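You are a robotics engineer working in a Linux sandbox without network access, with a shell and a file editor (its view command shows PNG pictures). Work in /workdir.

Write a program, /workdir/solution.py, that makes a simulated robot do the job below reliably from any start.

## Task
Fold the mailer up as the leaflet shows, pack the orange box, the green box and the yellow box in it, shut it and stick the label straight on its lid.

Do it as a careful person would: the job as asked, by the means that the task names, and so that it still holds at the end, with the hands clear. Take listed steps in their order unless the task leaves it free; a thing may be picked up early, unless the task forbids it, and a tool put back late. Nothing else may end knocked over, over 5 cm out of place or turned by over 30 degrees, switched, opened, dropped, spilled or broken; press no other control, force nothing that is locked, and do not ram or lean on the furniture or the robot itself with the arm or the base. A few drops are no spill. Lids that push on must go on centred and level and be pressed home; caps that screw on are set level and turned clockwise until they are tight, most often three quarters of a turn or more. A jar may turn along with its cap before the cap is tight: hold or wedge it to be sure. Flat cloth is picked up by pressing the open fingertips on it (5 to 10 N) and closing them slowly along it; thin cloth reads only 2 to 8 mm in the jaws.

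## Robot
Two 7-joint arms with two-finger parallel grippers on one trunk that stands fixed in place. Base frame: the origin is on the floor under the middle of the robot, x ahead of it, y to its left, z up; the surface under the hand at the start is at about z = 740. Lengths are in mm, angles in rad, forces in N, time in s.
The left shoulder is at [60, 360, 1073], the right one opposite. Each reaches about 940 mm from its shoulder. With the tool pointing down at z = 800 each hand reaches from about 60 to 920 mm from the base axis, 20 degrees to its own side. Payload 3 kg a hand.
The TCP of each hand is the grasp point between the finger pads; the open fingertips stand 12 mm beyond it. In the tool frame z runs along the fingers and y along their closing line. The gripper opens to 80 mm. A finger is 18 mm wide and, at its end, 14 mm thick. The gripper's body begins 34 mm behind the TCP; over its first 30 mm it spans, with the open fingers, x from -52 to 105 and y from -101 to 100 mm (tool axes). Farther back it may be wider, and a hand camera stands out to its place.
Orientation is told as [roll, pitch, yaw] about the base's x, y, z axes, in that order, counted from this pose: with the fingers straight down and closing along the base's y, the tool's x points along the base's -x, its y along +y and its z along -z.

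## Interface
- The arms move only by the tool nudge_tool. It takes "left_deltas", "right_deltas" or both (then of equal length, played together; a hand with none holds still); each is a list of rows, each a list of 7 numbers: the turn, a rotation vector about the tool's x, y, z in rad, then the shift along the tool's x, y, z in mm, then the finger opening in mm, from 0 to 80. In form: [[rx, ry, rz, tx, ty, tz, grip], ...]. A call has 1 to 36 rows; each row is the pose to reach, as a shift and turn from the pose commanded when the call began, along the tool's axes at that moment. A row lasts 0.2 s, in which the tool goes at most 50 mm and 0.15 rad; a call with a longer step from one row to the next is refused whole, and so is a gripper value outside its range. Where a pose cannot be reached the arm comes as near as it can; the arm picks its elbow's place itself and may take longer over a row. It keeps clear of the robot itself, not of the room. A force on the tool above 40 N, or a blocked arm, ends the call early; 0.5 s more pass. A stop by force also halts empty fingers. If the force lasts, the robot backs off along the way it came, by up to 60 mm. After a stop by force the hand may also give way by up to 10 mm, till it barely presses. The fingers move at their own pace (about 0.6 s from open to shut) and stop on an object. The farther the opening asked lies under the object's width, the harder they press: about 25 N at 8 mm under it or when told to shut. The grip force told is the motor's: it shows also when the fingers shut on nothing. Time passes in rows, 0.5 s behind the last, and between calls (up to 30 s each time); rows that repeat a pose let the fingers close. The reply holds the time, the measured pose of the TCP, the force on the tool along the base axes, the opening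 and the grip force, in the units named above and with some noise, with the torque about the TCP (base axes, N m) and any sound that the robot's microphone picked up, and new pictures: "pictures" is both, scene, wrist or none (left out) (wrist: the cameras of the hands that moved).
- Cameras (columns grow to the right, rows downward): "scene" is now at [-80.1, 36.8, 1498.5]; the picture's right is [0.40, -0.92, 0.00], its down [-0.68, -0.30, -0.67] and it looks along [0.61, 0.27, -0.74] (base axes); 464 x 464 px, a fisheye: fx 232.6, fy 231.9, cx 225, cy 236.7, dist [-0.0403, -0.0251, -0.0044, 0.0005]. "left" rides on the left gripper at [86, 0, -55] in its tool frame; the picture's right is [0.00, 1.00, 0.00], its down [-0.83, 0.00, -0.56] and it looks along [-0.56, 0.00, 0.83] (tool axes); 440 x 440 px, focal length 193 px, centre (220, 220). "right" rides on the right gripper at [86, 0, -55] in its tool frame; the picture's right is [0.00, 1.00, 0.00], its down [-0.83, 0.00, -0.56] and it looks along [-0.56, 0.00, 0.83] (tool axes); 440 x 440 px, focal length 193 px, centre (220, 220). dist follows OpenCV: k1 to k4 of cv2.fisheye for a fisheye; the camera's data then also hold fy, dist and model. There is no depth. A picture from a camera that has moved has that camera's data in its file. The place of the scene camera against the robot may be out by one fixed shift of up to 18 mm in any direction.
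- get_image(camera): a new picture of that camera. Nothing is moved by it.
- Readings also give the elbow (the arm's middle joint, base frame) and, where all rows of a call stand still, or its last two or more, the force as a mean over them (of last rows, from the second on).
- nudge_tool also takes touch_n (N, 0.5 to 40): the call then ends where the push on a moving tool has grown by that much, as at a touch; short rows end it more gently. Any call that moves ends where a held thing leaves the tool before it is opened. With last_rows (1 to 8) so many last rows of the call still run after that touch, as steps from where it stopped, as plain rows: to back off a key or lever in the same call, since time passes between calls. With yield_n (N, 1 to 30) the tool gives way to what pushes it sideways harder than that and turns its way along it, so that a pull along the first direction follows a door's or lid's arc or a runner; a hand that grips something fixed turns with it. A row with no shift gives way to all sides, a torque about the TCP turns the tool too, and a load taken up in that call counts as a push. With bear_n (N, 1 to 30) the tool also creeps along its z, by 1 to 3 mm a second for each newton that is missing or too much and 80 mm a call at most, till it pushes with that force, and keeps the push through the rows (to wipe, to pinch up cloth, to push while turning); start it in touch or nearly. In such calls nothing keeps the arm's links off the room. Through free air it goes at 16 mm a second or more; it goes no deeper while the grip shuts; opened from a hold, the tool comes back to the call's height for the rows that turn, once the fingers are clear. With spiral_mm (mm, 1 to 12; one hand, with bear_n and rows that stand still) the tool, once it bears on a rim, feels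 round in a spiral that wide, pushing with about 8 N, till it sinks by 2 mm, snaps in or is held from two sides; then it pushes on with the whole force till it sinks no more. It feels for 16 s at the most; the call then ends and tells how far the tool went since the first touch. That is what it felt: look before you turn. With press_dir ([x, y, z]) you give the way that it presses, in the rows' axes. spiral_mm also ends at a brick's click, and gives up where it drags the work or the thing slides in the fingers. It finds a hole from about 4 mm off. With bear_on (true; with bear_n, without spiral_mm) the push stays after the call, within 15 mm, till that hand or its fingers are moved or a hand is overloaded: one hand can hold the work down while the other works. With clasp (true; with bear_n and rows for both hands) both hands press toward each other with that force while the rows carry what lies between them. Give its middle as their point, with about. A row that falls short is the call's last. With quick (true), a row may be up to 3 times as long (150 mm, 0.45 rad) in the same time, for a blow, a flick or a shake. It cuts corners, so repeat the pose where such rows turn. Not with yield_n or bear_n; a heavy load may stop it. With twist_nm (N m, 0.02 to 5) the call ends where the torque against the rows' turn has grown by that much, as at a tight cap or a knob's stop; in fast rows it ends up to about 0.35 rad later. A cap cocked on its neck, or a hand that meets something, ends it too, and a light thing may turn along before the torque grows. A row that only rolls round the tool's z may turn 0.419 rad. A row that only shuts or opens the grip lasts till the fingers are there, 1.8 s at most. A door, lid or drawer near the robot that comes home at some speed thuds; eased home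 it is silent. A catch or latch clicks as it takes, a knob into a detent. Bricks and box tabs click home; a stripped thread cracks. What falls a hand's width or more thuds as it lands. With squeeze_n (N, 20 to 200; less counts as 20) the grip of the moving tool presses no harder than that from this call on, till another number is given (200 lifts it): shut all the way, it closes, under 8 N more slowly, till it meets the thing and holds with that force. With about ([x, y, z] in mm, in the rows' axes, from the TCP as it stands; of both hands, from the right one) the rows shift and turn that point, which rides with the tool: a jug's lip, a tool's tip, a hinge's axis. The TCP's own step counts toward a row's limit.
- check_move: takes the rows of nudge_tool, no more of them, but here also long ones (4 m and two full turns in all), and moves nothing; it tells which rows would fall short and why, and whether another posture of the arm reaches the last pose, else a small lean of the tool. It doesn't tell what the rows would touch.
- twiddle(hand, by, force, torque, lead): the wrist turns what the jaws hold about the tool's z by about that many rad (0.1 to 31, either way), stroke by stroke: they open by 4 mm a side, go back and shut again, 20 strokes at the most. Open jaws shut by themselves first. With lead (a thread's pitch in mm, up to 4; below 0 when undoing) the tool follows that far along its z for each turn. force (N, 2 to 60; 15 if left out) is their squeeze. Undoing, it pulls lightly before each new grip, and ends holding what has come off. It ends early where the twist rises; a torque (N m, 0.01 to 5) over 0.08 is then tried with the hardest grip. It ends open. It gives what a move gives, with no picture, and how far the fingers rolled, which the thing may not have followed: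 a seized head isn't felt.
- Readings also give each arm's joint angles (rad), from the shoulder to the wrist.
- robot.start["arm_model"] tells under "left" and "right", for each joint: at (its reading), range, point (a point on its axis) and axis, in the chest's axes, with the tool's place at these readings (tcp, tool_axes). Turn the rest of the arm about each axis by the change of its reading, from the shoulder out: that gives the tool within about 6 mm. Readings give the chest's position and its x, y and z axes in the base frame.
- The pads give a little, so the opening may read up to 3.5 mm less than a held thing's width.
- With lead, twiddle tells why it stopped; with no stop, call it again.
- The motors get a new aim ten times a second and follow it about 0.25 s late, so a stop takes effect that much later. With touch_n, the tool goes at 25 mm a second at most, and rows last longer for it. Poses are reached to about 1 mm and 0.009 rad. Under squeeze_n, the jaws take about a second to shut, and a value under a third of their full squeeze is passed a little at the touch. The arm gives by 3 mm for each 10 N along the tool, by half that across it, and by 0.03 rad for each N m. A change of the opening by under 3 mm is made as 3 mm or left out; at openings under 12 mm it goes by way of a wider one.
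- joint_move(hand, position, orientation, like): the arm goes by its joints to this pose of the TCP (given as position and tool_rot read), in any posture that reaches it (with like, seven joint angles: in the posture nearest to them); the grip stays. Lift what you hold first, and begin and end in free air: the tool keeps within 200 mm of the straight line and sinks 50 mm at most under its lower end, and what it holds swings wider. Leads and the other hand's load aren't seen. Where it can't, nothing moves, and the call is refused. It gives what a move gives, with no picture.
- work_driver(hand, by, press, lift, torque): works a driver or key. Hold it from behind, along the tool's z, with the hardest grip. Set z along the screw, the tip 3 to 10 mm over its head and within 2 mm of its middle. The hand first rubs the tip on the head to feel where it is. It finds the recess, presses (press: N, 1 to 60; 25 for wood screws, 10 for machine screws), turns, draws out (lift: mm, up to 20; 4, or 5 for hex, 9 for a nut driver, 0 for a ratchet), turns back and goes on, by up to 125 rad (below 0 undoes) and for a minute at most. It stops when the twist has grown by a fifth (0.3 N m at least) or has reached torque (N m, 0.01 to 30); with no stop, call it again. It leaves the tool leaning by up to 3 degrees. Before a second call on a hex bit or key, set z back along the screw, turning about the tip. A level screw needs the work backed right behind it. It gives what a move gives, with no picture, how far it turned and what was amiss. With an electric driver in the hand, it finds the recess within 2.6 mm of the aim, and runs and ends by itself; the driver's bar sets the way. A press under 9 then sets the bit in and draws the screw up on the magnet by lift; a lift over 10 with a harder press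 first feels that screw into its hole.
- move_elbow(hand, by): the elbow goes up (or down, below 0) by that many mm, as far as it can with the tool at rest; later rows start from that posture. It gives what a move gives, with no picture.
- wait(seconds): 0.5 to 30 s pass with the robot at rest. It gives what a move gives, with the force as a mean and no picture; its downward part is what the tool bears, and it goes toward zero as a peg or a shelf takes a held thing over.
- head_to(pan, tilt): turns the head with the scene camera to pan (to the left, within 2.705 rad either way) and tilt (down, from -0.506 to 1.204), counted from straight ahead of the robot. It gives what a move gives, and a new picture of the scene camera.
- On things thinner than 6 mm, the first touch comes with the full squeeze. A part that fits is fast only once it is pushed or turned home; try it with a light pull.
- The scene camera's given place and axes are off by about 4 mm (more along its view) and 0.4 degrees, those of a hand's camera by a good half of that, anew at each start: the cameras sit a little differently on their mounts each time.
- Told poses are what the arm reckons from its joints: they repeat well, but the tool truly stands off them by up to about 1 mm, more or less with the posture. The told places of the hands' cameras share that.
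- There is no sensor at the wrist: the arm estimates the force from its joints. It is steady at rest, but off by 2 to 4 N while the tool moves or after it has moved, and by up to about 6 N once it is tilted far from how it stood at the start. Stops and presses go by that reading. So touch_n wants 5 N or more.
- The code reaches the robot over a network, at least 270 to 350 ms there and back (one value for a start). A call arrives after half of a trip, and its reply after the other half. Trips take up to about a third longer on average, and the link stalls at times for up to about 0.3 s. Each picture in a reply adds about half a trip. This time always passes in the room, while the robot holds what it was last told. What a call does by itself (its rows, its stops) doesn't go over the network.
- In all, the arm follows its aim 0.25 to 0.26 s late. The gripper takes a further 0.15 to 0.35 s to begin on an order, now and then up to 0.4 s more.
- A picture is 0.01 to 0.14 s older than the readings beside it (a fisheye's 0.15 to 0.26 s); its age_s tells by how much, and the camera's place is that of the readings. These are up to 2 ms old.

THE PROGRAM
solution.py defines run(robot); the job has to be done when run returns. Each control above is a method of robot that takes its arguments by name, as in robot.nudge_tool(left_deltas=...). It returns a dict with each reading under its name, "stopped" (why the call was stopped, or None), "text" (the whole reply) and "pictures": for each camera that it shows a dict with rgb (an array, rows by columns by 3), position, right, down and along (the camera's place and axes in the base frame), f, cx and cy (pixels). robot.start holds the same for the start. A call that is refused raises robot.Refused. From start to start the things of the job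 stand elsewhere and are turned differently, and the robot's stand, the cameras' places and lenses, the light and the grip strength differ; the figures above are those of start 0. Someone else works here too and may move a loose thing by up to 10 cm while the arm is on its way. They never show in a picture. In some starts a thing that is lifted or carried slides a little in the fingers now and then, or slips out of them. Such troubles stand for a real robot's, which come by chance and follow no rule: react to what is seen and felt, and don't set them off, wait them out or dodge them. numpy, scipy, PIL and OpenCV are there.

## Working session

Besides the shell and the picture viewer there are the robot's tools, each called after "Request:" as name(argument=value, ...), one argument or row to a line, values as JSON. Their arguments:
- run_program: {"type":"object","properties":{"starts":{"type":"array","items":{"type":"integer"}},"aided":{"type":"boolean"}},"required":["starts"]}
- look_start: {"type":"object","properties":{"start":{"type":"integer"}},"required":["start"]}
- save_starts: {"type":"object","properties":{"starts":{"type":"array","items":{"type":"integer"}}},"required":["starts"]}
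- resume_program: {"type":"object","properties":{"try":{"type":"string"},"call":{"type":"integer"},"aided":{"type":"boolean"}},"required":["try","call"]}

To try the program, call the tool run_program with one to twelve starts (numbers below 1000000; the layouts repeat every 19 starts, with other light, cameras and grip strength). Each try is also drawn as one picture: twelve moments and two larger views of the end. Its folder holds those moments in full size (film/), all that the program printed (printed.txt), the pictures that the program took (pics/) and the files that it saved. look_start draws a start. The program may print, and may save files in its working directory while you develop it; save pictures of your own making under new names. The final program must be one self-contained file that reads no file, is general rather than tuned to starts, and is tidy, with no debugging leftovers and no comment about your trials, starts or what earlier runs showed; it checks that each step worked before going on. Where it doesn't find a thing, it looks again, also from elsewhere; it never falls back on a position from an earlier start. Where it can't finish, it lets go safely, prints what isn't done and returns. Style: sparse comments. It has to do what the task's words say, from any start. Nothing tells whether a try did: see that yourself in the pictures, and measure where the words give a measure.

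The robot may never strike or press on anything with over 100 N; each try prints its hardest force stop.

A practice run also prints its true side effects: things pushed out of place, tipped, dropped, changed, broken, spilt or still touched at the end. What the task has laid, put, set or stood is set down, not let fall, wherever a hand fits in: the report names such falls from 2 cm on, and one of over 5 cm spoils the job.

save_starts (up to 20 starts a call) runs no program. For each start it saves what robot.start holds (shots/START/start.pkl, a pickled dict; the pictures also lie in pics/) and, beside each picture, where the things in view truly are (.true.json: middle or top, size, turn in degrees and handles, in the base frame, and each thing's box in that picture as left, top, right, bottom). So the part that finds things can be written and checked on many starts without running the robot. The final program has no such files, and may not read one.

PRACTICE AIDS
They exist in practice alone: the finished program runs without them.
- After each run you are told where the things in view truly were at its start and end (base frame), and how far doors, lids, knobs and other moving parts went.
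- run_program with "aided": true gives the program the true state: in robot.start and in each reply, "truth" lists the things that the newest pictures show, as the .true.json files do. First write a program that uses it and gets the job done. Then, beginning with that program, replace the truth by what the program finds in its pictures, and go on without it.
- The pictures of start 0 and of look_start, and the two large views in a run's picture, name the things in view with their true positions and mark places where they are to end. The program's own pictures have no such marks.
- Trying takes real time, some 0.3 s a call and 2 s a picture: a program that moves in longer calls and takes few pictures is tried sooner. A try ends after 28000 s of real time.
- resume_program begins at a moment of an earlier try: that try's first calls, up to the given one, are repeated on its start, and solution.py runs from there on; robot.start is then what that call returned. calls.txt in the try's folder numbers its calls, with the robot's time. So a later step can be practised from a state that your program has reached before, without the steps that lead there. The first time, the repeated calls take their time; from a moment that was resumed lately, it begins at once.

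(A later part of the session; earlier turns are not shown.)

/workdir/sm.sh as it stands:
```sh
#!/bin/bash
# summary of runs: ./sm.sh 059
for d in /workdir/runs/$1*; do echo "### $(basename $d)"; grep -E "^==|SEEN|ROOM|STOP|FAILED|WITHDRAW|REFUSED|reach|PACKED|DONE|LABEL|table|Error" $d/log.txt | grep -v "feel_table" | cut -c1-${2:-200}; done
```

```bash
cd /workdir; for s in 4 5; do ./sm.sh 068_start$s 175 | grep -v "raise_elbow" | awk '/^== 7/,0' | sed 's/ lFE=.*\( lO=\| lT=\)/\1/' ; done; grep -A1 "roll_wall:99[67]" runs/06[2-8]*/log.txt | grep "roll_wall:99[679]" | cut -c6-130
```

```text
== 7 stand the walls upright call 93
   ROOM left ears now -5 best (425.7,25.0,0.0) -4
   SEEN (425.1,24.6,0.4) true (426.0,25.0,1.0) tilt 0 ov=0.95 F=93/? B=86/? lFE=92/87 lBE=92/90 rFE=89/88 rBE=88/86 rW=28/30 cpu 0.9
== 8 fold and lock the left wall call 102
   ROOM left wall now -2 best (445.7,200.0,0.0) 15
   SEEN (446.0,198.4,-0.1) true (446.0,200.0,0.0) tilt 0 ov=0.95 F=91/? B=82/? lFE=92/87 lBE=93/90 rFE=89/88 rBE=88/86 rW=28/30 cpu 0.4
115 t=436 roll_wall:999  l[24] e=7.4,35.3,-15.0 w=10.1 STOP stopped in row 8 (left hand): the force on the tool passed its limit at 50 N (the readings
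   WITHDRAW stopped in row 8 (left hand): the force on the tool passed i attempt:1216 <lambda>:1259 fold_wall:973 roll_wall:999 go:655 both:652 move:555
   SEEN (448.2,192.8,-0.2) true (449.0,195.0,0.0) tilt 0 ov=0.96 F=91/? B=82/? lT=-36/? lI=69/38 rFE=89/88 rBE=88/86 rW=27/30 cpu 3.7
   ROOM left wall now 9 best (445.7,200.0,0.0) 15
130 t=486 roll_wall:1005  l[3] e=0.2,2.2,-0.1 w=24.1 STOP stopped in row 3 (left hand): the held thing left the tool; the commanded pose is now the 
133 t=491 latch_wall:1012  l[7] e=0.0,-3.7,-0.7 w=15.4 STOP stopped in row 2 (right hand): the force on the tool passed its limit at 40 N (the reading
   WITHDRAW stopped in row 2 (right hand): the force on the tool passed  attempt:1216 <lambda>:1259 fold_wall:974 latch_wall:1012 go:655 both:652 move:555
   SEEN (451.0,198.6,-0.3) true (452.0,201.0,0.0) tilt 0 ov=0.95 F=91/? B=82/? lT=1/21 lI=94/72 rFE=89/? rBE=88/85 rW=28/30 cpu 2.6
   ROOM left wall now 9 best (445.7,200.0,0.0) 15
   SEEN (452.5,198.5,-0.6) true (453.0,200.0,0.0) tilt 0 ov=0.94 F=90/? B=89/? lT=61/79 lI=105/100 rFE=90/88 rBE=88/85 rW=27/30 cpu 4.2
== 9 flatten the right wing call 159
   ROOM right wall now 17 best (495.7,85.0,0.0) 27
   SEEN (462.3,194.9,5.6) true (463.0,197.0,6.0) tilt 0 ov=0.94 F=91/? B=88/? lT=61/79 lI=105/100 rFE=90/88 rBE=88/85 rW=5/4 cpu 0.8
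== 10 fold and lock the right wall call 167
   ROOM right wall now 19 best (495.7,85.0,0.0) 27
175 t=635 roll_wall:999  r[24] e=27.3,-28.2,-11.2 w=5.9 rF=-2,-2,8 STOP stopped in row 9 (right hand): the force on the tool passed its limit at 48 N (the reading
   WITHDRAW stopped in row 9 (right hand): the force on the tool passed  attempt:1216 <lambda>:1261 fold_wall:973 roll_wall:999 go:655 both:652 move:555
   SEEN (463.7,199.3,5.2) true (464.0,201.0,5.0) tilt 0 ov=0.94 F=91/? B=88/? lT=60/78 lI=105/101 rFE=92/? rBE=91/85 rW=4/4 rO=3/? rT=-42/? rI=84/4
   ROOM right wall now 20 best (495.7,85.0,0.0) 27
   SEEN (461.9,195.5,4.7) true (462.0,197.0,5.0) tilt 0 ov=0.93 F=91/? B=88/? lT=59/77 lI=105/? rFE=86/? rBE=84/90 rW=5/4 rO=92/90 rT=79/78 rI=108/1
== 11 pack the orange box call 210
   ROOM pack now 5 best (505.7,0.0,0.0) 30
   SEEN (491.1,0.5,-0.4) true (491.0,1.0,0.0) tilt 0 ov=0.91 F=91/? B=89/? lT=59/77 lI=105/102 rFE=86/? rBE=84/? rW=5/4 rO=91/90 rT=79/78 rI=109/? 
   SEEN (491.0,1.3,-0.3) true (491.0,1.0,0.0) tilt 0 ov=0.89 F=91/? B=89/? lT=59/77 lI=105/102 rFE=86/? rBE=84/? rW=5/4 rO=90/90 rT=79/78 rI=109/101
   PACKED orange True (array([  7., -47.,  11.]), 177.0, 0)
== 12 pack the green box call 226
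   ROOM pack now 27 best (505.7,0.0,0.0) 30
   SEEN (491.1,0.7,-0.3) true (491.0,1.0,0.0) tilt 0 ov=0.85 F=91/? B=89/? lT=59/77 lI=105/102 rFE=86/? rBE=84/? rW=5/4 rO=91/90 rT=78/78 rI=109/101
   PACKED green True (array([ 3., 48., 11.]), -178.0, 0)
== 13 pack the yellow box call 237
   ROOM pack now 27 best (505.7,0.0,0.0) 30
   SEEN (491.2,1.0,-0.4) true (491.0,1.0,0.0) tilt 0 ov=0.85 F=91/? B=89/? lT=58/77 lI=106/102 rFE=86/? rBE=84/? rW=5/4 rO=91/90 rT=78/78 rI=110/101
   PACKED yellow True (array([ 2.,  1., 11.]), -180.0, 0)
== 14 fold the tuck flap call 248
   ROOM lid now 27 best (505.7,0.0,0.0) 30
   SEEN (491.5,0.0,-0.4) true (492.0,1.0,0.0) tilt 0 ov=0.85 F=92/? B=88/? lid=3/1 tuck=47/50 lT=58/79 lI=106/100 rFE=86/? rBE=83/? rW=4/4 rO=91/90 
== 15 fold the right wing call 257
   ROOM lid now 27 best (505.7,0.0,0.0) 30
   SEEN (492.2,1.1,-0.2) true (492.0,2.0,0.0) tilt 0 ov=0.87 F=91/? B=89/? tuck=47/49 lT=59/93 lI=106/86 rFE=85/? rBE=84/? rW=93/91 rO=91/90 rT=77/7
== 16 fold the left wing call 267
   ROOM lid now 27 best (505.7,0.0,0.0) 30
   SEEN (492.5,1.6,-0.4) true (492.0,3.0,0.0) tilt 0 ov=0.87 F=91/? B=90/? tuck=47/49 lT=59/93 lI=106/87 rFE=87/? rBE=86/? rW=93/91 rO=92/9
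== 17 shut the lid call 277
   ROOM lid now 27 best (505.7,0.0,0.0) 30
   SEEN (483.9,6.9,4.4) true None tilt None ov=0.95 F=90/89 B=91/91 lid=86/91 tuck=84/? lT=59/92 lI=106/87 rFE=86/? rBE=86/? rW=93/? rO=92/
== 18 peel the label call 290
   LABEL (610.2,389.5,-25.1) true ([610.0, 390.0, 815.0], -115.0, 0)
   LABEL (610.0,389.6,-25.2) true ([610.0, 390.0, 815.0], -115.0, 0)
== 19 stick the label on call 296
== 20 check the label call 315
   SEEN (484.2,7.5,4.4) true None tilt None ov=0.69 F=90/89 B=91/91 lid=86/92 tuck=82/? lT=59/92 lI=106/87 rFE=85/? rBE=86/? rW=93/? rO=92/
   LABEL (484.5,8.5,2.2) true ([484.0, 7.0, 814.0], -85.0, 2)
DONE
== 7 stand the walls upright call 102
   ROOM left ears now 6 best (406.7,20.0,0.0) 5
   SEEN (407.8,17.3,-0.4) true (407.0,19.0,0.0) tilt 0 ov=0.96 F=93/? B=86/? lFE=92/87 lBE=89/86 rFE=89/87 rBE=90/88 rW=29/31 cpu 0.9
== 8 fold and lock the left wall call 112
   ROOM left wall now 6 best (416.7,40.0,0.0) 8
120 t=434 roll_wall:999  l[24] e=7.6,46.9,-15.9 w=0.0 rF=-8,0,17 STOP stopped in row 5 (left hand): the force on the tool passed its limit at 46 N (the readings
   WITHDRAW stopped in row 5 (left hand): the force on the tool passed i attempt:1216 <lambda>:1259 fold_wall:973 roll_wall:999 go:655 both:652 move:555
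   SEEN (407.0,8.4,-0.7) true (407.0,9.0,-1.0) tilt 0 ov=0.96 F=93/? B=85/? lT=-35/? lI=66/35 rFE=89/87 rBE=91/88 rW=29/31 cpu 3.7
   ROOM left wall now 3 best (416.7,40.0,0.0) 8
   SEEN (416.5,39.7,-0.3) true (417.0,40.0,0.0) tilt 0 ov=0.96 F=91/? B=83/? lT=-36/1 lI=64/35 rFE=89/87 rBE=91/88 rW=29/31 cpu 0.7
   SEEN (417.2,38.8,-0.6) true (417.0,40.0,0.0) tilt 0 ov=0.95 F=91/? B=89/? lT=71/82 lI=102/97 rFE=89/87 rBE=92/88 rW=28/31 cpu 1.1
== 9 flatten the right wing call 153
   ROOM right wall now 8 best (476.7,110.0,0.0) 21
   SEEN (422.1,35.8,2.2) true (422.0,37.0,2.0) tilt 0 ov=0.95 F=91/? B=88/? lT=70/82 lI=102/97 rFE=89/87 rBE=92/88 rW=-4/-4 cpu 0.9
== 10 fold and lock the right wall call 160
   ROOM right wall now -1 best (476.7,110.0,0.0) 21
   SEEN (477.1,109.1,-0.4) true (477.0,110.0,0.0) tilt 0 ov=0.95 F=92/? B=88/? lT=69/82 lI=103/97 rFE=89/87 rBE=92/88 rW=-4/-4 cpu 0.7
   SEEN (475.7,106.4,-1.1) true (475.0,107.0,-1.0) tilt 0 ov=0.94 F=92/? B=89/? lT=69/82 lI=103/? rFE=87/? rBE=84/90 rW=-4/-4 rO=91/90 rT=68/82 rI=1
== 11 pack the orange box call 194
   ROOM pack now 23 best (506.7,10.0,0.0) 30
   SEEN (475.6,106.7,-1.2) true (475.0,107.0,-1.0) tilt 0 ov=0.92 F=91/? B=89/? lT=68/82 lI=103/98 rFE=86/? rBE=84/? rW=-4/-4 rO=91/90 rT=67/82 rI=
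   PACKED orange True (array([  7., -47.,  11.]), -3.0, 0)
== 12 pack the green box call 206
   ROOM pack now 23 best (506.7,10.0,0.0) 30
   SEEN (476.1,107.0,-1.1) true (475.0,107.0,-1.0) tilt 0 ov=0.88 F=91/? B=89/? lT=67/82 lI=103/98 rFE=86/? rBE=84/? rW=-4/-4 rO=92/90 rT=66/82 rI=
   PACKED green True (array([ 3., 49., 11.]), 3.0, 0)
== 13 pack the yellow box call 218
   ROOM pack now 23 best (506.7,10.0,0.0) 30
225 t=766 pack:1093  r[18] e=-4.1,-60.1,64.7 w=0.0 rq=2.9,-0.8,-2.0,2.1,-0.9,0.9,1.4 STOP stopped in row 13 (right hand): the held thing left the tool; the commanded pose is n
   WITHDRAW stopped in row 13 (right hand): the held thing left the tool attempt:1216 <lambda>:1246 pack:1093 go:655 both:652 move:555
   SEEN (476.2,106.8,-1.2) true (475.0,107.0,-1.0) tilt 0 ov=0.89 F=91/? B=89/? lT=66/82 lI=103/98 rFE=86/? rBE=84/90 rW=-4/-4 rO=91/90 rT=66/82 rI=
   ROOM pack now 23 best (506.7,10.0,0.0) 30
237 t=803 pack:1093  r[13] e=-0.5,-4.2,62.2 w=35.3 rq=2.9,-1.5,-1.6,1.9,-1.5,1.6,1.6  right hand out of reach, approached as far as the arm can: row 10 (row 10: joint 1 at its
   WITHDRAW a pose is out of reach attempt:1216 <lambda>:1246 pack:1093 go:655 both:652 move:555
   SEEN (476.1,106.6,-1.3) true (475.0,107.0,-1.0) tilt 0 ov=0.86 F=91/? B=89/? lT=66/82 lI=104/98 rFE=86/? rBE=85/90 rW=-4/-4 rO=91/90 rT=65/82 rI=
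   ROOM pack now 23 best (506.7,10.0,0.0) 30
   WITHDRAW the yellow box cannot be found attempt:1216 <lambda>:1246 pack:1092 pick:1067 find_boxes:1062
   SEEN (476.0,106.8,-1.2) true (475.0,107.0,-1.0) tilt 0 ov=0.86 F=91/? B=89/? lT=65/82 lI=104/98 rFE=86/? rBE=85/90 rW=-4/-4 rO=91/90 rT=65/82 rI=
   WITHDRAW the yellow box cannot be found run:1381 <lambda>:1262 pack:1246 attempt:1223 attempt:1216 <lambda>:1246 pack:1092 pick:1067 find_boxes:1062
FAILED pack the yellow box the yellow box cannot be found
066_start0/log.txt:119 t=460 roll_wall:996  l[10] e=-0.6,-0.1,0.0 w=42.6 rF=-3,-0,27 
066_start0/log.txt:120 t=462 roll_wall:997  l[3] e=-0.4,-1.5,0.1 w=25.5 lF=4,-5,0 rF=-2,-0,27 
066_start0/log.txt:148 t=568 roll_wall:996  r[10] e=1.1,-0.0,0.2 w=42.2 
066_start0/log.txt:149 t=570 roll_wall:997  r[3] e=0.6,0.7,0.5 w=24.3 
066_start0/log.txt:195 t=749 roll_wall:996  lF=-0,1,19 r[10] e=0.4,-0.3,0.8 w=42.2 
066_start0/log.txt:196 t=751 roll_wall:997  lF=-0,0,20 r[3] e=-0.2,1.8,0.8 w=25.1 rF=1,6,1 
066_start17/log.txt:125 t=474 roll_wall:996  l[10] e=-0.5,0.5,0.5 w=41.9 rF=-2,0,23 
066_start17/log.txt:126 t=477 roll_wall:997  l[3] e=-0.4,1.7,0.4 w=23.9 STOP stopped in row 3 (left hand): the held thing lef
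066_start17/log.txt:127 t=478 roll_wall:997  r[6] e=1.1,0.0,10.0 w=80.0 STOP stopped in row 1 (left hand): the held thing lef
066_start17/log.txt:128 t=480 roll_wall:997  l[1] e=-0.2,-0.0,0.0 w=23.9 
066_start17/log.txt:129 t=482 roll_wall:997  r[6] e=1.1,0.1,9.6 w=80.0 rF=-2,-1,28 
066_start17/log.txt:130 t=484 roll_wall:997  l[1] e=-0.6,1.3,0.4 w=24.5 rF=-2,-1,28 
066_start17/log.txt:166 t=614 roll_wall:996  r[10] e=-0.3,-0.0,1.0 w=42.2 
066_start17/log.txt:167 t=616 roll_wall:997  r[3] e=0.1,0.7,1.4 w=23.8 
066_start17/log.txt:214 t=798 roll_wall:996  lF=-2,-2,24 r[10] e=0.1,-0.2,0.7 w=42.1 
066_start17/log.txt:215 t=801 roll_wall:997  lF=-2,-2,24 r[3] e=1.0,-0.1,0.7 w=24.0 
066_start17/log.txt:262 t=981 roll_wall:996  lF=2,-3,16 r[10] e=0.5,0.0,0.7 w=41.9 
066_start17/log.txt:263 t=983 roll_wall:997  lF=1,-3,15 r[3] e=0.5,0.6,0.5 w=24.1 
066_start2/log.txt:139 t=492 roll_wall:996  l[10] e=0.6,0.1,0.7 w=41.8 rF=-5,1,25 
066_start2/log.txt:140 t=495 roll_wall:997  l[3] e=-0.0,-1.4,0.4 w=24.8 rF=-5,0,25 
066_start2/log.txt:179 t=632 roll_wall:996  lF=-5,2,23 r[10] e=-0.2,0.0,0.5 w=42.1 
066_start2/log.txt:180 t=635 roll_wall:997  lF=-5,2,23 r[3] e=-0.7,2.0,0.1 w=24.5 rF=1,5,-0 
066_start9/log.txt:135 t=506 roll_wall:996  l[10] e=-0.2,0.2,0.4 w=42.0 rF=-6,-0,32 
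066_start9/log.txt:136 t=508 roll_wall:997  l[3] e=-0.6,-1.4,0.2 w=24.6 rF=-6,-2,32 
066_start9/log.txt:183 t=681 roll_wall:996  r[10] e=0.8,0.0,0.9 w=41.6 
066_start9/log.txt:184 t=683 roll_wall:997  r[3] e=0.4,0.5,0.0 w=23.8 
066_start9/log.txt:231 t=866 roll_wall:996  lF=-1,-2,21 r[10] e=0.3,0.1,0.0 w=41.8 
066_start9/log.txt:232 t=868 roll_wall:997  lF=-1,-2,21 r[3] e=0.5,0.1,0.4 w=23.6 
068_start1/log.txt:102 t=388 roll_wall:996  l[13] e=-0.2,5.0,-0.8 w=0.0 lF=-1,16,2 rF=-3,-5,26 
068_start1/log.txt:103 t=393 roll_wall:997  l[20] e=1.0,1.8,1.9 w=0.0 lF=0,5,4 rF=-3,-7,26 
068_start1/log.txt-104 t=395 roll_wall:999  l[24] e=7.4,39.4,-15.6 w=0.0 STOP stopped in row 6 (left hand): the force on the 
068_start1/log.txt:119 t=441 roll_wall:996  l[13] e=0.2,-0.2,0.0 w=0.0 rF=-6,-2,26 
068_start1/log.txt:120 t=446 roll_wall:997  l[20] e=0.3,0.1,0.6 w=0.0 rF=-8,-3,28 
068_start1/log.txt-121 t=451 roll_wall:999  l[24] e=0.4,0.6,-0.2 w=0.0 rF=-5,-3,25 
068_start1/log.txt:166 t=601 roll_wall:996  l[13] e=0.4,-0.1,-0.1 w=0.0 rF=-6,-2,23 
068_start1/log.txt:167 t=606 roll_wall:997  l[20] e=0.6,-0.6,-0.2 w=0.0 rF=-6,-3,24 
068_start1/log.txt-168 t=612 roll_wall:999  l[24] e=0.0,0.2,0.2 w=0.0 rF=-5,-2,23 
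068_start3/log.txt:136 t=492 roll_wall:996  l[13] e=1.4,5.8,1.3 w=0.0 lF=0,16,-0 rF=-4,-7,22 
068_start3/log.txt:137 t=497 roll_wall:997  l[20] e=1.6,3.3,2.2 w=0.0 lF=2,5,5 rF=-4,-8,23 
068_start3/log.txt-138 t=498 roll_wall:999  l[24] e=7.9,48.0,-16.9 w=9.9 STOP stopped in row 5 (left hand): the force on the 
068_start3/log.txt:148 t=530 roll_wall:996  l[13] e=-0.5,3.0,0.9 w=0.0 lF=-2,5,-0 rF=-4,-2,19 
068_start3/log.txt:149 t=535 roll_wall:997  l[20] e=0.7,1.2,0.9 w=0.0 rF=-4,-1,19 
068_start3/log.txt-150 t=540 roll_wall:999  l[24] e=0.8,1.0,1.5 w=0.0 rF=-3,-1,17 
068_start4/log.txt:113 t=428 roll_wall:996  l[13] e=0.6,5.4,0.7 w=0.0 lF=-0,17,-0 rF=-5,-8,25 
068_start4/log.txt:114 t=433 roll_wall:997  l[20] e=1.3,1.7,3.0 w=0.0 lF=1,6,2 rF=-4,-8,25 
068_start4/log.txt-115 t=436 roll_wall:999  l[24] e=7.4,35.3,-15.0 w=10.1 STOP stopped in row 8 (left hand): the force on the
068_start4/log.txt:124 t=464 roll_wall:996  l[13] e=0.7,1.0,0.8 w=0.0 lF=-2,4,2 rF=-8,-1,23 
068_start4/log.txt:125 t=469 roll_wall:997  l[20] e=0.2,-0.3,-0.7 w=0.0 rF=-8,-1,23 
068_start4/log.txt-126 t=475 roll_wall:999  l[24] e=0.4,-0.0,0.1 w=0.0 rF=-1,-6,23 
068_start4/log.txt:142 t=520 roll_wall:996  l[13] e=0.1,0.4,0.4 w=0.0 rF=-5,-6,25 
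068_start4/log.txt:143 t=525 roll_wall:997  l[20] e=-0.2,-0.4,0.3 w=0.0 rF=-5,-6,25 
068_start4/log.txt-144 t=531 roll_wall:999  l[24] e=-0.8,-0.0,-0.4 w=0.0 rF=-5,-4,24 
068_start4/log.txt:173 t=628 roll_wall:996  lF=-2,7,18 r[13] e=0.2,-4.8,0.3 w=0.0 rF=-4,-12,4 
068_start4/log.txt:174 t=633 roll_wall:997  lF=-1,8,18 r[20] e=0.4,-2.4,2.3 w=0.0 rF=-1,-6,8 
068_start4/log.txt-175 t=635 roll_wall:999  r[24] e=27.3,-28.2,-11.2 w=5.9 rF=-2,-2,8 STOP stopped in row 9 (right hand): the
068_start4/log.txt:184 t=668 roll_wall:996  lF=-2,6,16 r[13] e=-0.3,-0.4,-0.2 w=0.0 
068_start4/log.txt:185 t=672 roll_wall:997  lF=0,6,11 r[20] e=-0.3,-0.4,-0.0 w=0.0 
068_start4/log.txt-186 t=678 roll_wall:999  lF=0,3,10 r[24] e=0.1,-0.6,-0.1 w=0.0 
068_start5/log.txt:118 t=427 roll_wall:996  l[13] e=0.6,6.0,-0.4 w=0.0 lF=0,18,-1 rF=-3,-8,30 
068_start5/log.txt:119 t=432 roll_wall:997  l[20] e=1.3,2.0,2.2 w=0.0 lF=-0,7,8 rF=-3,-9,30 
068_start5/log.txt-120 t=434 roll_wall:999  l[24] e=7.6,46.9,-15.9 w=0.0 rF=-8,0,17 STOP stopped in row 5 (left hand): the fo
068_start5/log.txt:136 t=482 roll_wall:996  l[13] e=-0.4,0.4,0.4 w=0.0 rF=-2,-3,30 
068_start5/log.txt:137 t=487 roll_wall:997  l[20] e=-0.4,-0.5,0.1 w=0.0 rF=-2,-4,29 
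068_start5/log.txt-138 t=493 roll_wall:999  l[24] e=-0.4,0.2,-0.0 w=0.0 rF=-2,-4,29 
068_start5/log.txt:172 t=605 roll_wall:996  lF=-4,6,26 r[13] e=-0.2,-4.8,-1.0 w=0.0 rF=-1,-13,3 
068_start5/log.txt:173 t=610 roll_wall:997  lF=2,6,19 r[20] e=0.2,-1.8,1.6 w=0.0 rF=-3,-7,7 
068_start5/log.txt-174 t=616 roll_wall:999  lF=2,3,14 r[24] e=0.2,0.0,0.1 w=0.0 
```

```bash
cd /workdir; sed -n 32,34p exp.py; sed -n 103,143p exp.py; ls runs | tail -22; grep -h -A8 "roll_wall" runs/065_start0/log.txt | head -40 | cut -c1-170
```

```text
def edge(b, k, x, y0, ln, th, d, dz=0, cam=-1):
    R = hand(90 * k * cam, 90 * k, np.interp(th, [8, 50], [0, 20]))
    return P(b, np.array([x, k * (y0 + (ln - d) * C(th) + 1.5 * S(th)), 1.5 + (ln - d) * S(th) - 1.5 * C(th) + dz]) - R @ [-9 * cam, 0, 12], R, 0)
def roll(b, k, X):
    h = HN[k]; n = h[0]
    go = lambda *p, **kw: b.go(**{h: list(p)}, **kw)
    def at(th, d, dz=0): return edge(b, k, 0, 176, 72, th, d, dz, cam=1)
    go(at(0, -8, 130), at(0, -8, 8)); go(at(0, -8, 0.4), at(0, 2, 0.4), step=1.5); go(at(0, 6, 0.4), at(0, 6, 0.4), step=1.2); b.expect('bite')
    b.dense = 'wrist'
    go(*[at(t, np.interp(t, [20, 60], [6, 3])) for t in range(3, 61, 3)]); b.expect('60', **{n + 'T': 30, n + 'I': 30})
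    def tip(y, z, tilt, g, cam, x):
        R = hand(180 - k * (180 - cam), 90 * k, tilt); c = corners(R, g); w = np.exp(-k * c[:, 1] / 1.5)
        return P(b, np.array([x, k * y, z]) - w @ c / w.sum() * [0, 1, 1], R, g)
    def at(O, chi, rho, tilt, g, cam=180, x=X):
        D = O + chi
        return tip(98.5 + 73 * C(O) + 6.8 * C(O + chi / 2) + rho * C(D) + 1.5 * S(D), 1.5 + 73 * S(O) + 6.8 * S(O + chi / 2) + rho * S(D) - 1.5 * C(D), tilt, g, cam, x)
    def ex(O, chi): b.expect(f'{O},{chi}', **{n + 'O': O, n + 'T': chi / 2, n + 'I': chi / 2, n + 'FE': 90, n + 'BE': 90})
    go(at(3, 80, 50, 20, 0, 90, 0), at(12, 82, 45, 20, 0, 100, X / 3), at(22, 82, 45, 22, 0, 140, X * 2 / 3), at(32, 82, 45, 28, 0), step=6); ex(32, 82)
    go(at(40, 82, 45, 35, 70), at(50, 82, 45, 42, 70), at(60, 84, 45, 44, 70), step=6); ex(60, 84)
    go(at(72, 86, 45, 38, 70), at(72, 86, 45, 38, 42), at(80, 88, 45, 30, 42), at(88, 90, 45, 22, 42), step=6); ex(88, 90)
    def straddle(z, tilt, g, gap=1):
        R = hand(180, 90 * k, tilt)
        return P(b, np.array([X, k * (100 + gap), z]) - R @ [0, k * g / 2, 12], R, g)
    go(straddle(50, 10, 42), straddle(35, 0, 42), step=4); ex(90, 135)
    go(*[straddle(35, 0, g) for g in (36, 30, 24)], step=3); ex(90, 160)
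    b.dense = None
def latch(b, k, X):
    h = HN[k]; n = h[0]
    go = lambda *p, **kw: b.go(**{h: list(p)}, pictures='wrist', **kw)
    def at(z, g, tilt=0):
        R = hand(180, -90 * k, tilt)
        return P(b, np.array([X, k * 95, z - 20]) + R @ [0, 0, 14], R, g)
    go(*[at(82, 0)] * 4, step=2); b.expect(**{n + 'T': 88, n + 'I': 92})
    for i in range(4):
        if b.last[h + '_width'] < 12: break
        go(*[at(82, 0, 6)] * 3, *[at(82, 0, -4)] * 3, at(82, 0, 0), turn=0.05)
    go(at(70, 0), step=1.6)
    for i in range(20):
        if 'click' in b.last['text'] or (b.mock and i): break
        z = max(b.loc(b.pose(h)[0])[2] + 34 - 10.3, 65)
        go(*[at(z, 0, 8)] * 3, *[at(z, 0, -3)] * 2, turn=0.05)
    go(at(76, 0, 0), step=2, turn=0.05)
    b.cmd[h] = b.pose(h)
    b.go(**{h: [(None, None, 36)] * 3 + [at(140, 36)]}, step=20)
060_start2
060_start9
061_start0
061_start17
061_start2
061_start9
062_start0
063_start17
064_start0
064_start17
064_start2
064_start9
065_start2
066_start0
066_start17
066_start2
066_start9
067_start2
068_start1
068_start3
068_start4
068_start5grep: runs/065_start0/log.txt: No such file or directory
```

```bash
cd /workdir; grep -H -A1 "roll_wall" runs/06[2-5]*/log.txt | cut -c6-190 | sed 's/log.txt//' | head -70
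```

```text
065_start2/:123 t=443 roll_wall:985  l[4] e=-0.9,-0.2,0.2 w=0.0 rF=-10,-2,29 
065_start2/-        T (480.0,96.0,0.0) tilt 0 rFE=80 rBE=90 rW=31

065_start2/:126 t=451 roll_wall:987  l[13] e=-0.6,5.4,0.0 w=0.0 lF=-1,12,1 rF=-6,-4,27 
065_start2/-        T (481.0,94.0,0.0) tilt 0 lBE=76 rFE=80 rBE=90 rW=31
065_start2/:127 t=456 roll_wall:988  l[20] e=0.3,1.1,0.4 w=0.0 rF=-5,-5,28 
065_start2/-        T (481.0,93.0,0.0) tilt 0 lFE=89 lBE=76 lI=34 rFE=80 rBE=90
065_start2/:128 t=461 roll_wall:989  l[20] e=0.3,0.8,0.4 w=0.0 rF=-3,-4,25 
065_start2/-        T (484.0,94.0,-1.0) tilt 0 lFE=89 lBE=76 lO=30 lT=22 lI=60 rFE=80 rBE=90
065_start2/:129 t=465 roll_wall:991  l[12] e=0.0,0.5,0.1 w=69.8 rF=-4,-4,27 
065_start2/-        T (483.0,94.0,-1.0) tilt 0 lFE=89 lBE=80 lO=57 lT=22 lI=69 rFE=80 rBE=90
065_start2/:130 t=468 roll_wall:992  l[12] e=0.1,0.9,0.1 w=42.1 lF=-4,1,0 rF=-4,-4,27 
065_start2/-        T (483.0,94.0,-1.0) tilt 0 F=90 lFE=89 lBE=88 lO=84 lT=21 lI=82 rFE=80 rBE=90
065_start2/:131 t=471 roll_wall:994  l[10] e=0.7,-1.3,1.7 w=42.5 rF=-3,-3,27 
065_start2/-        T (483.0,94.0,-1.0) tilt 0 F=90 lFE=90 lBE=90 lO=90 lT=22 lI=120 rFE=80 rBE=90
065_start2/:132 t=473 roll_wall:995  l[3] e=-0.2,-4.4,1.1 w=33.1 lF=-3,-12,4 rF=-2,3,26 
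065_start2/-        T (483.0,97.0,0.0) tilt 0 F=90 lFE=90 lBE=90 lO=90 lT=31 lI=118 rFE=80 rBE=90

065_start2/:159 t=570 roll_wall:985  lF=-6,1,18 r[4] e=-0.2,-0.0,-0.6 w=0.0 
065_start2/-        T (481.0,6.0,1.0) tilt 0 F=90 B=88 lFE=90 lO=90 lT=84 lI=96 rW=-4

065_start2/:162 t=578 roll_wall:987  lF=-4,3,17 r[13] e=-0.5,-3.9,0.6 w=0.0 rF=1,-10,0 
065_start2/-        T (482.0,8.0,1.0) tilt 0 F=90 B=88 lFE=90 lO=90 lT=84 lI=95
065_start2/:163 t=583 roll_wall:988  lF=-4,4,17 r[20] e=-0.0,-1.7,1.8 w=0.0 rF=-1,-4,2 
065_start2/-        T (482.0,9.0,1.0) tilt 0 F=90 B=88 lFE=90 lO=90 lT=84 lI=95 rFE=80 rI=43
065_start2/:164 t=588 roll_wall:989  lF=-5,2,17 r[20] e=0.1,0.3,0.9 w=0.0 
065_start2/-        T (480.0,8.0,0.0) tilt 0 lFE=90 lBE=90 lO=90 lT=84 lI=95 rFE=80 rO=4 rT=9 rI=90
065_start2/:165 t=590 roll_wall:991  lF=-2,4,4 r[12] e=0.9,-35.6,23.8 w=61.6 STOP stopped in row 4 (right hand): the force on the tool passed its limit at 55 N (the reading
065_start2/-        T (482.0,13.0,-1.0) tilt 0 lFE=90 lBE=90 lO=90 lT=85 lI=95 rFE=80 rI=64
065_start2/:   WITHDRAW stopped in row 4 (right hand): the force on the tool passed  attempt:1201 <lambda>:1246 fold_wall:964 roll_wall:991 go:653 both:650 move:553
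065_start2/-166 t=594 withdraw:707  l[13] e=-0.2,-2.6,-2.5 w=0.0 lF=-4,-1,-2 

065_start2/:178 t=630 roll_wall:985  lF=-4,-1,14 r[4] e=-0.3,-0.7,-0.1 w=0.0 
065_start2/-        T (479.0,5.0,0.0) tilt 0 F=90 B=88 lFE=90 lO=90 lT=84 lI=95 rW=-4 rI=48

065_start2/:181 t=638 roll_wall:987  lF=-3,-1,11 r[13] e=-0.2,0.2,0.4 w=0.0 
065_start2/-        T (479.0,5.0,0.0) tilt 0 F=90 B=88 lFE=90 lO=90 lT=84 lI=95 rI=48
065_start2/:182 t=643 roll_wall:988  lF=-3,-0,11 r[20] e=-0.1,0.4,0.1 w=0.0 
065_start2/-        T (479.0,5.0,0.0) tilt 0 F=90 B=88 lFE=90 lO=90 lT=84 lI=95 rI=55
065_start2/:183 t=648 roll_wall:989  lF=-3,2,12 r[20] e=-0.1,0.7,0.6 w=0.0 
065_start2/-        T (479.0,5.0,0.0) tilt 2 lFE=90 lBE=90 lO=90 lT=84 lI=95 rFE=80 rO=14 rT=9 rI=92
065_start2/:184 t=652 roll_wall:991  lF=-4,0,13 r[12] e=0.3,-0.1,0.2 w=70.2 
065_start2/-        T (479.0,6.0,0.0) tilt 0 lFE=90 lBE=90 lO=90 lT=84 lI=95 rFE=80 rBE=90 rO=6 rT=10 rI=107
065_start2/:185 t=655 roll_wall:992  lF=-3,1,12 r[12] e=0.5,-0.1,-0.1 w=42.5 
065_start2/-        T (479.0,6.0,0.0) tilt 0 F=90 lFE=90 lBE=90 lO=90 lT=84 lI=95 rFE=80 rBE=90
065_start2/:186 t=658 roll_wall:994  lF=-4,-1,13 r[10] e=0.7,0.2,0.0 w=42.5 
065_start2/-        T (479.0,6.0,0.0) tilt 0 F=90 lFE=90 lO=90 lT=84 lI=95 rFE=83 rBE=90 rI=65
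065_start2/:187 t=660 roll_wall:995  lF=-3,-1,12 r[3] e=0.1,0.3,-0.7 w=24.5 
065_start2/-        T (479.0,6.0,0.0) tilt 0 F=90 lFE=90 lO=90 lT=84 lI=95 rFE=82 rBE=90 rI=65

065_start2/:225 t=801 roll_wall:985  lF=-7,0,18 r[3] e=-0.6,-0.0,-0.4 w=0.0 
065_start2/-        T (475.0,10.0,1.0) tilt 0 F=91 B=88 lFE=90 lO=90 lT=85 lI=94 rW=-4 rI=65

065_start2/:228 t=808 roll_wall:987  lF=-7,1,18 r[13] e=-0.3,-0.1,0.3 w=0.0 
065_start2/-        T (476.0,10.0,1.0) tilt 0 F=91 B=88 lFE=90 lO=90 lT=85 lI=94 rFE=80 rI=71
065_start2/:229 t=814 roll_wall:988  lF=-6,1,18 r[20] e=-0.0,-0.5,-0.5 w=0.0 
065_start2/-        T (476.0,10.0,1.0) tilt 0 F=91 B=88 lFE=90 lO=90 lT=85 lI=94 rFE=80 rI=65
065_start2/:230 t=819 roll_wall:989  lF=-6,1,17 r[20] e=0.4,-0.1,0.5 w=0.0 
065_start2/-        T (476.0,10.0,1.0) tilt 0 lFE=90 lBE=90 lO=90 lT=85 lI=94 rFE=80 rT=4 rI=94
065_start2/:231 t=820 roll_wall:991  r[12] e=0.6,-39.5,19.4 w=58.0 STOP stopped in row 4 (right hand): the force on the tool passed its limit at 45 N (the reading
065_start2/-        T (478.0,21.0,1.0) tilt 0 F=91 lFE=90 lBE=90 lO=90 lT=85 lI=94 rFE=80 rI=57
065_start2/:   WITHDRAW stopped in row 4 (right hand): the force on the tool passed  attempt:1201 <lambda>:1246 fold_wall:964 roll_wall:991 go:653 both:650 move:553
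065_start2/-232 t=824 withdraw:707  l[13] e=0.6,1.1,-0.9 w=0.0 

065_start2/:   WITHDRAW stopped in row 4 (right hand): the force on the tool passed  run:1366 <lambda>:1218 attempt:1208 attempt:1201 <lambda>:1246 fold_wall:964 roll_wall:991 go
065_start2/-FAILED fold and lock the right wall stopped in row 4 (right hand): the force on the tool passed its limit at 45 N (the readings are from after the stop); the commande
```

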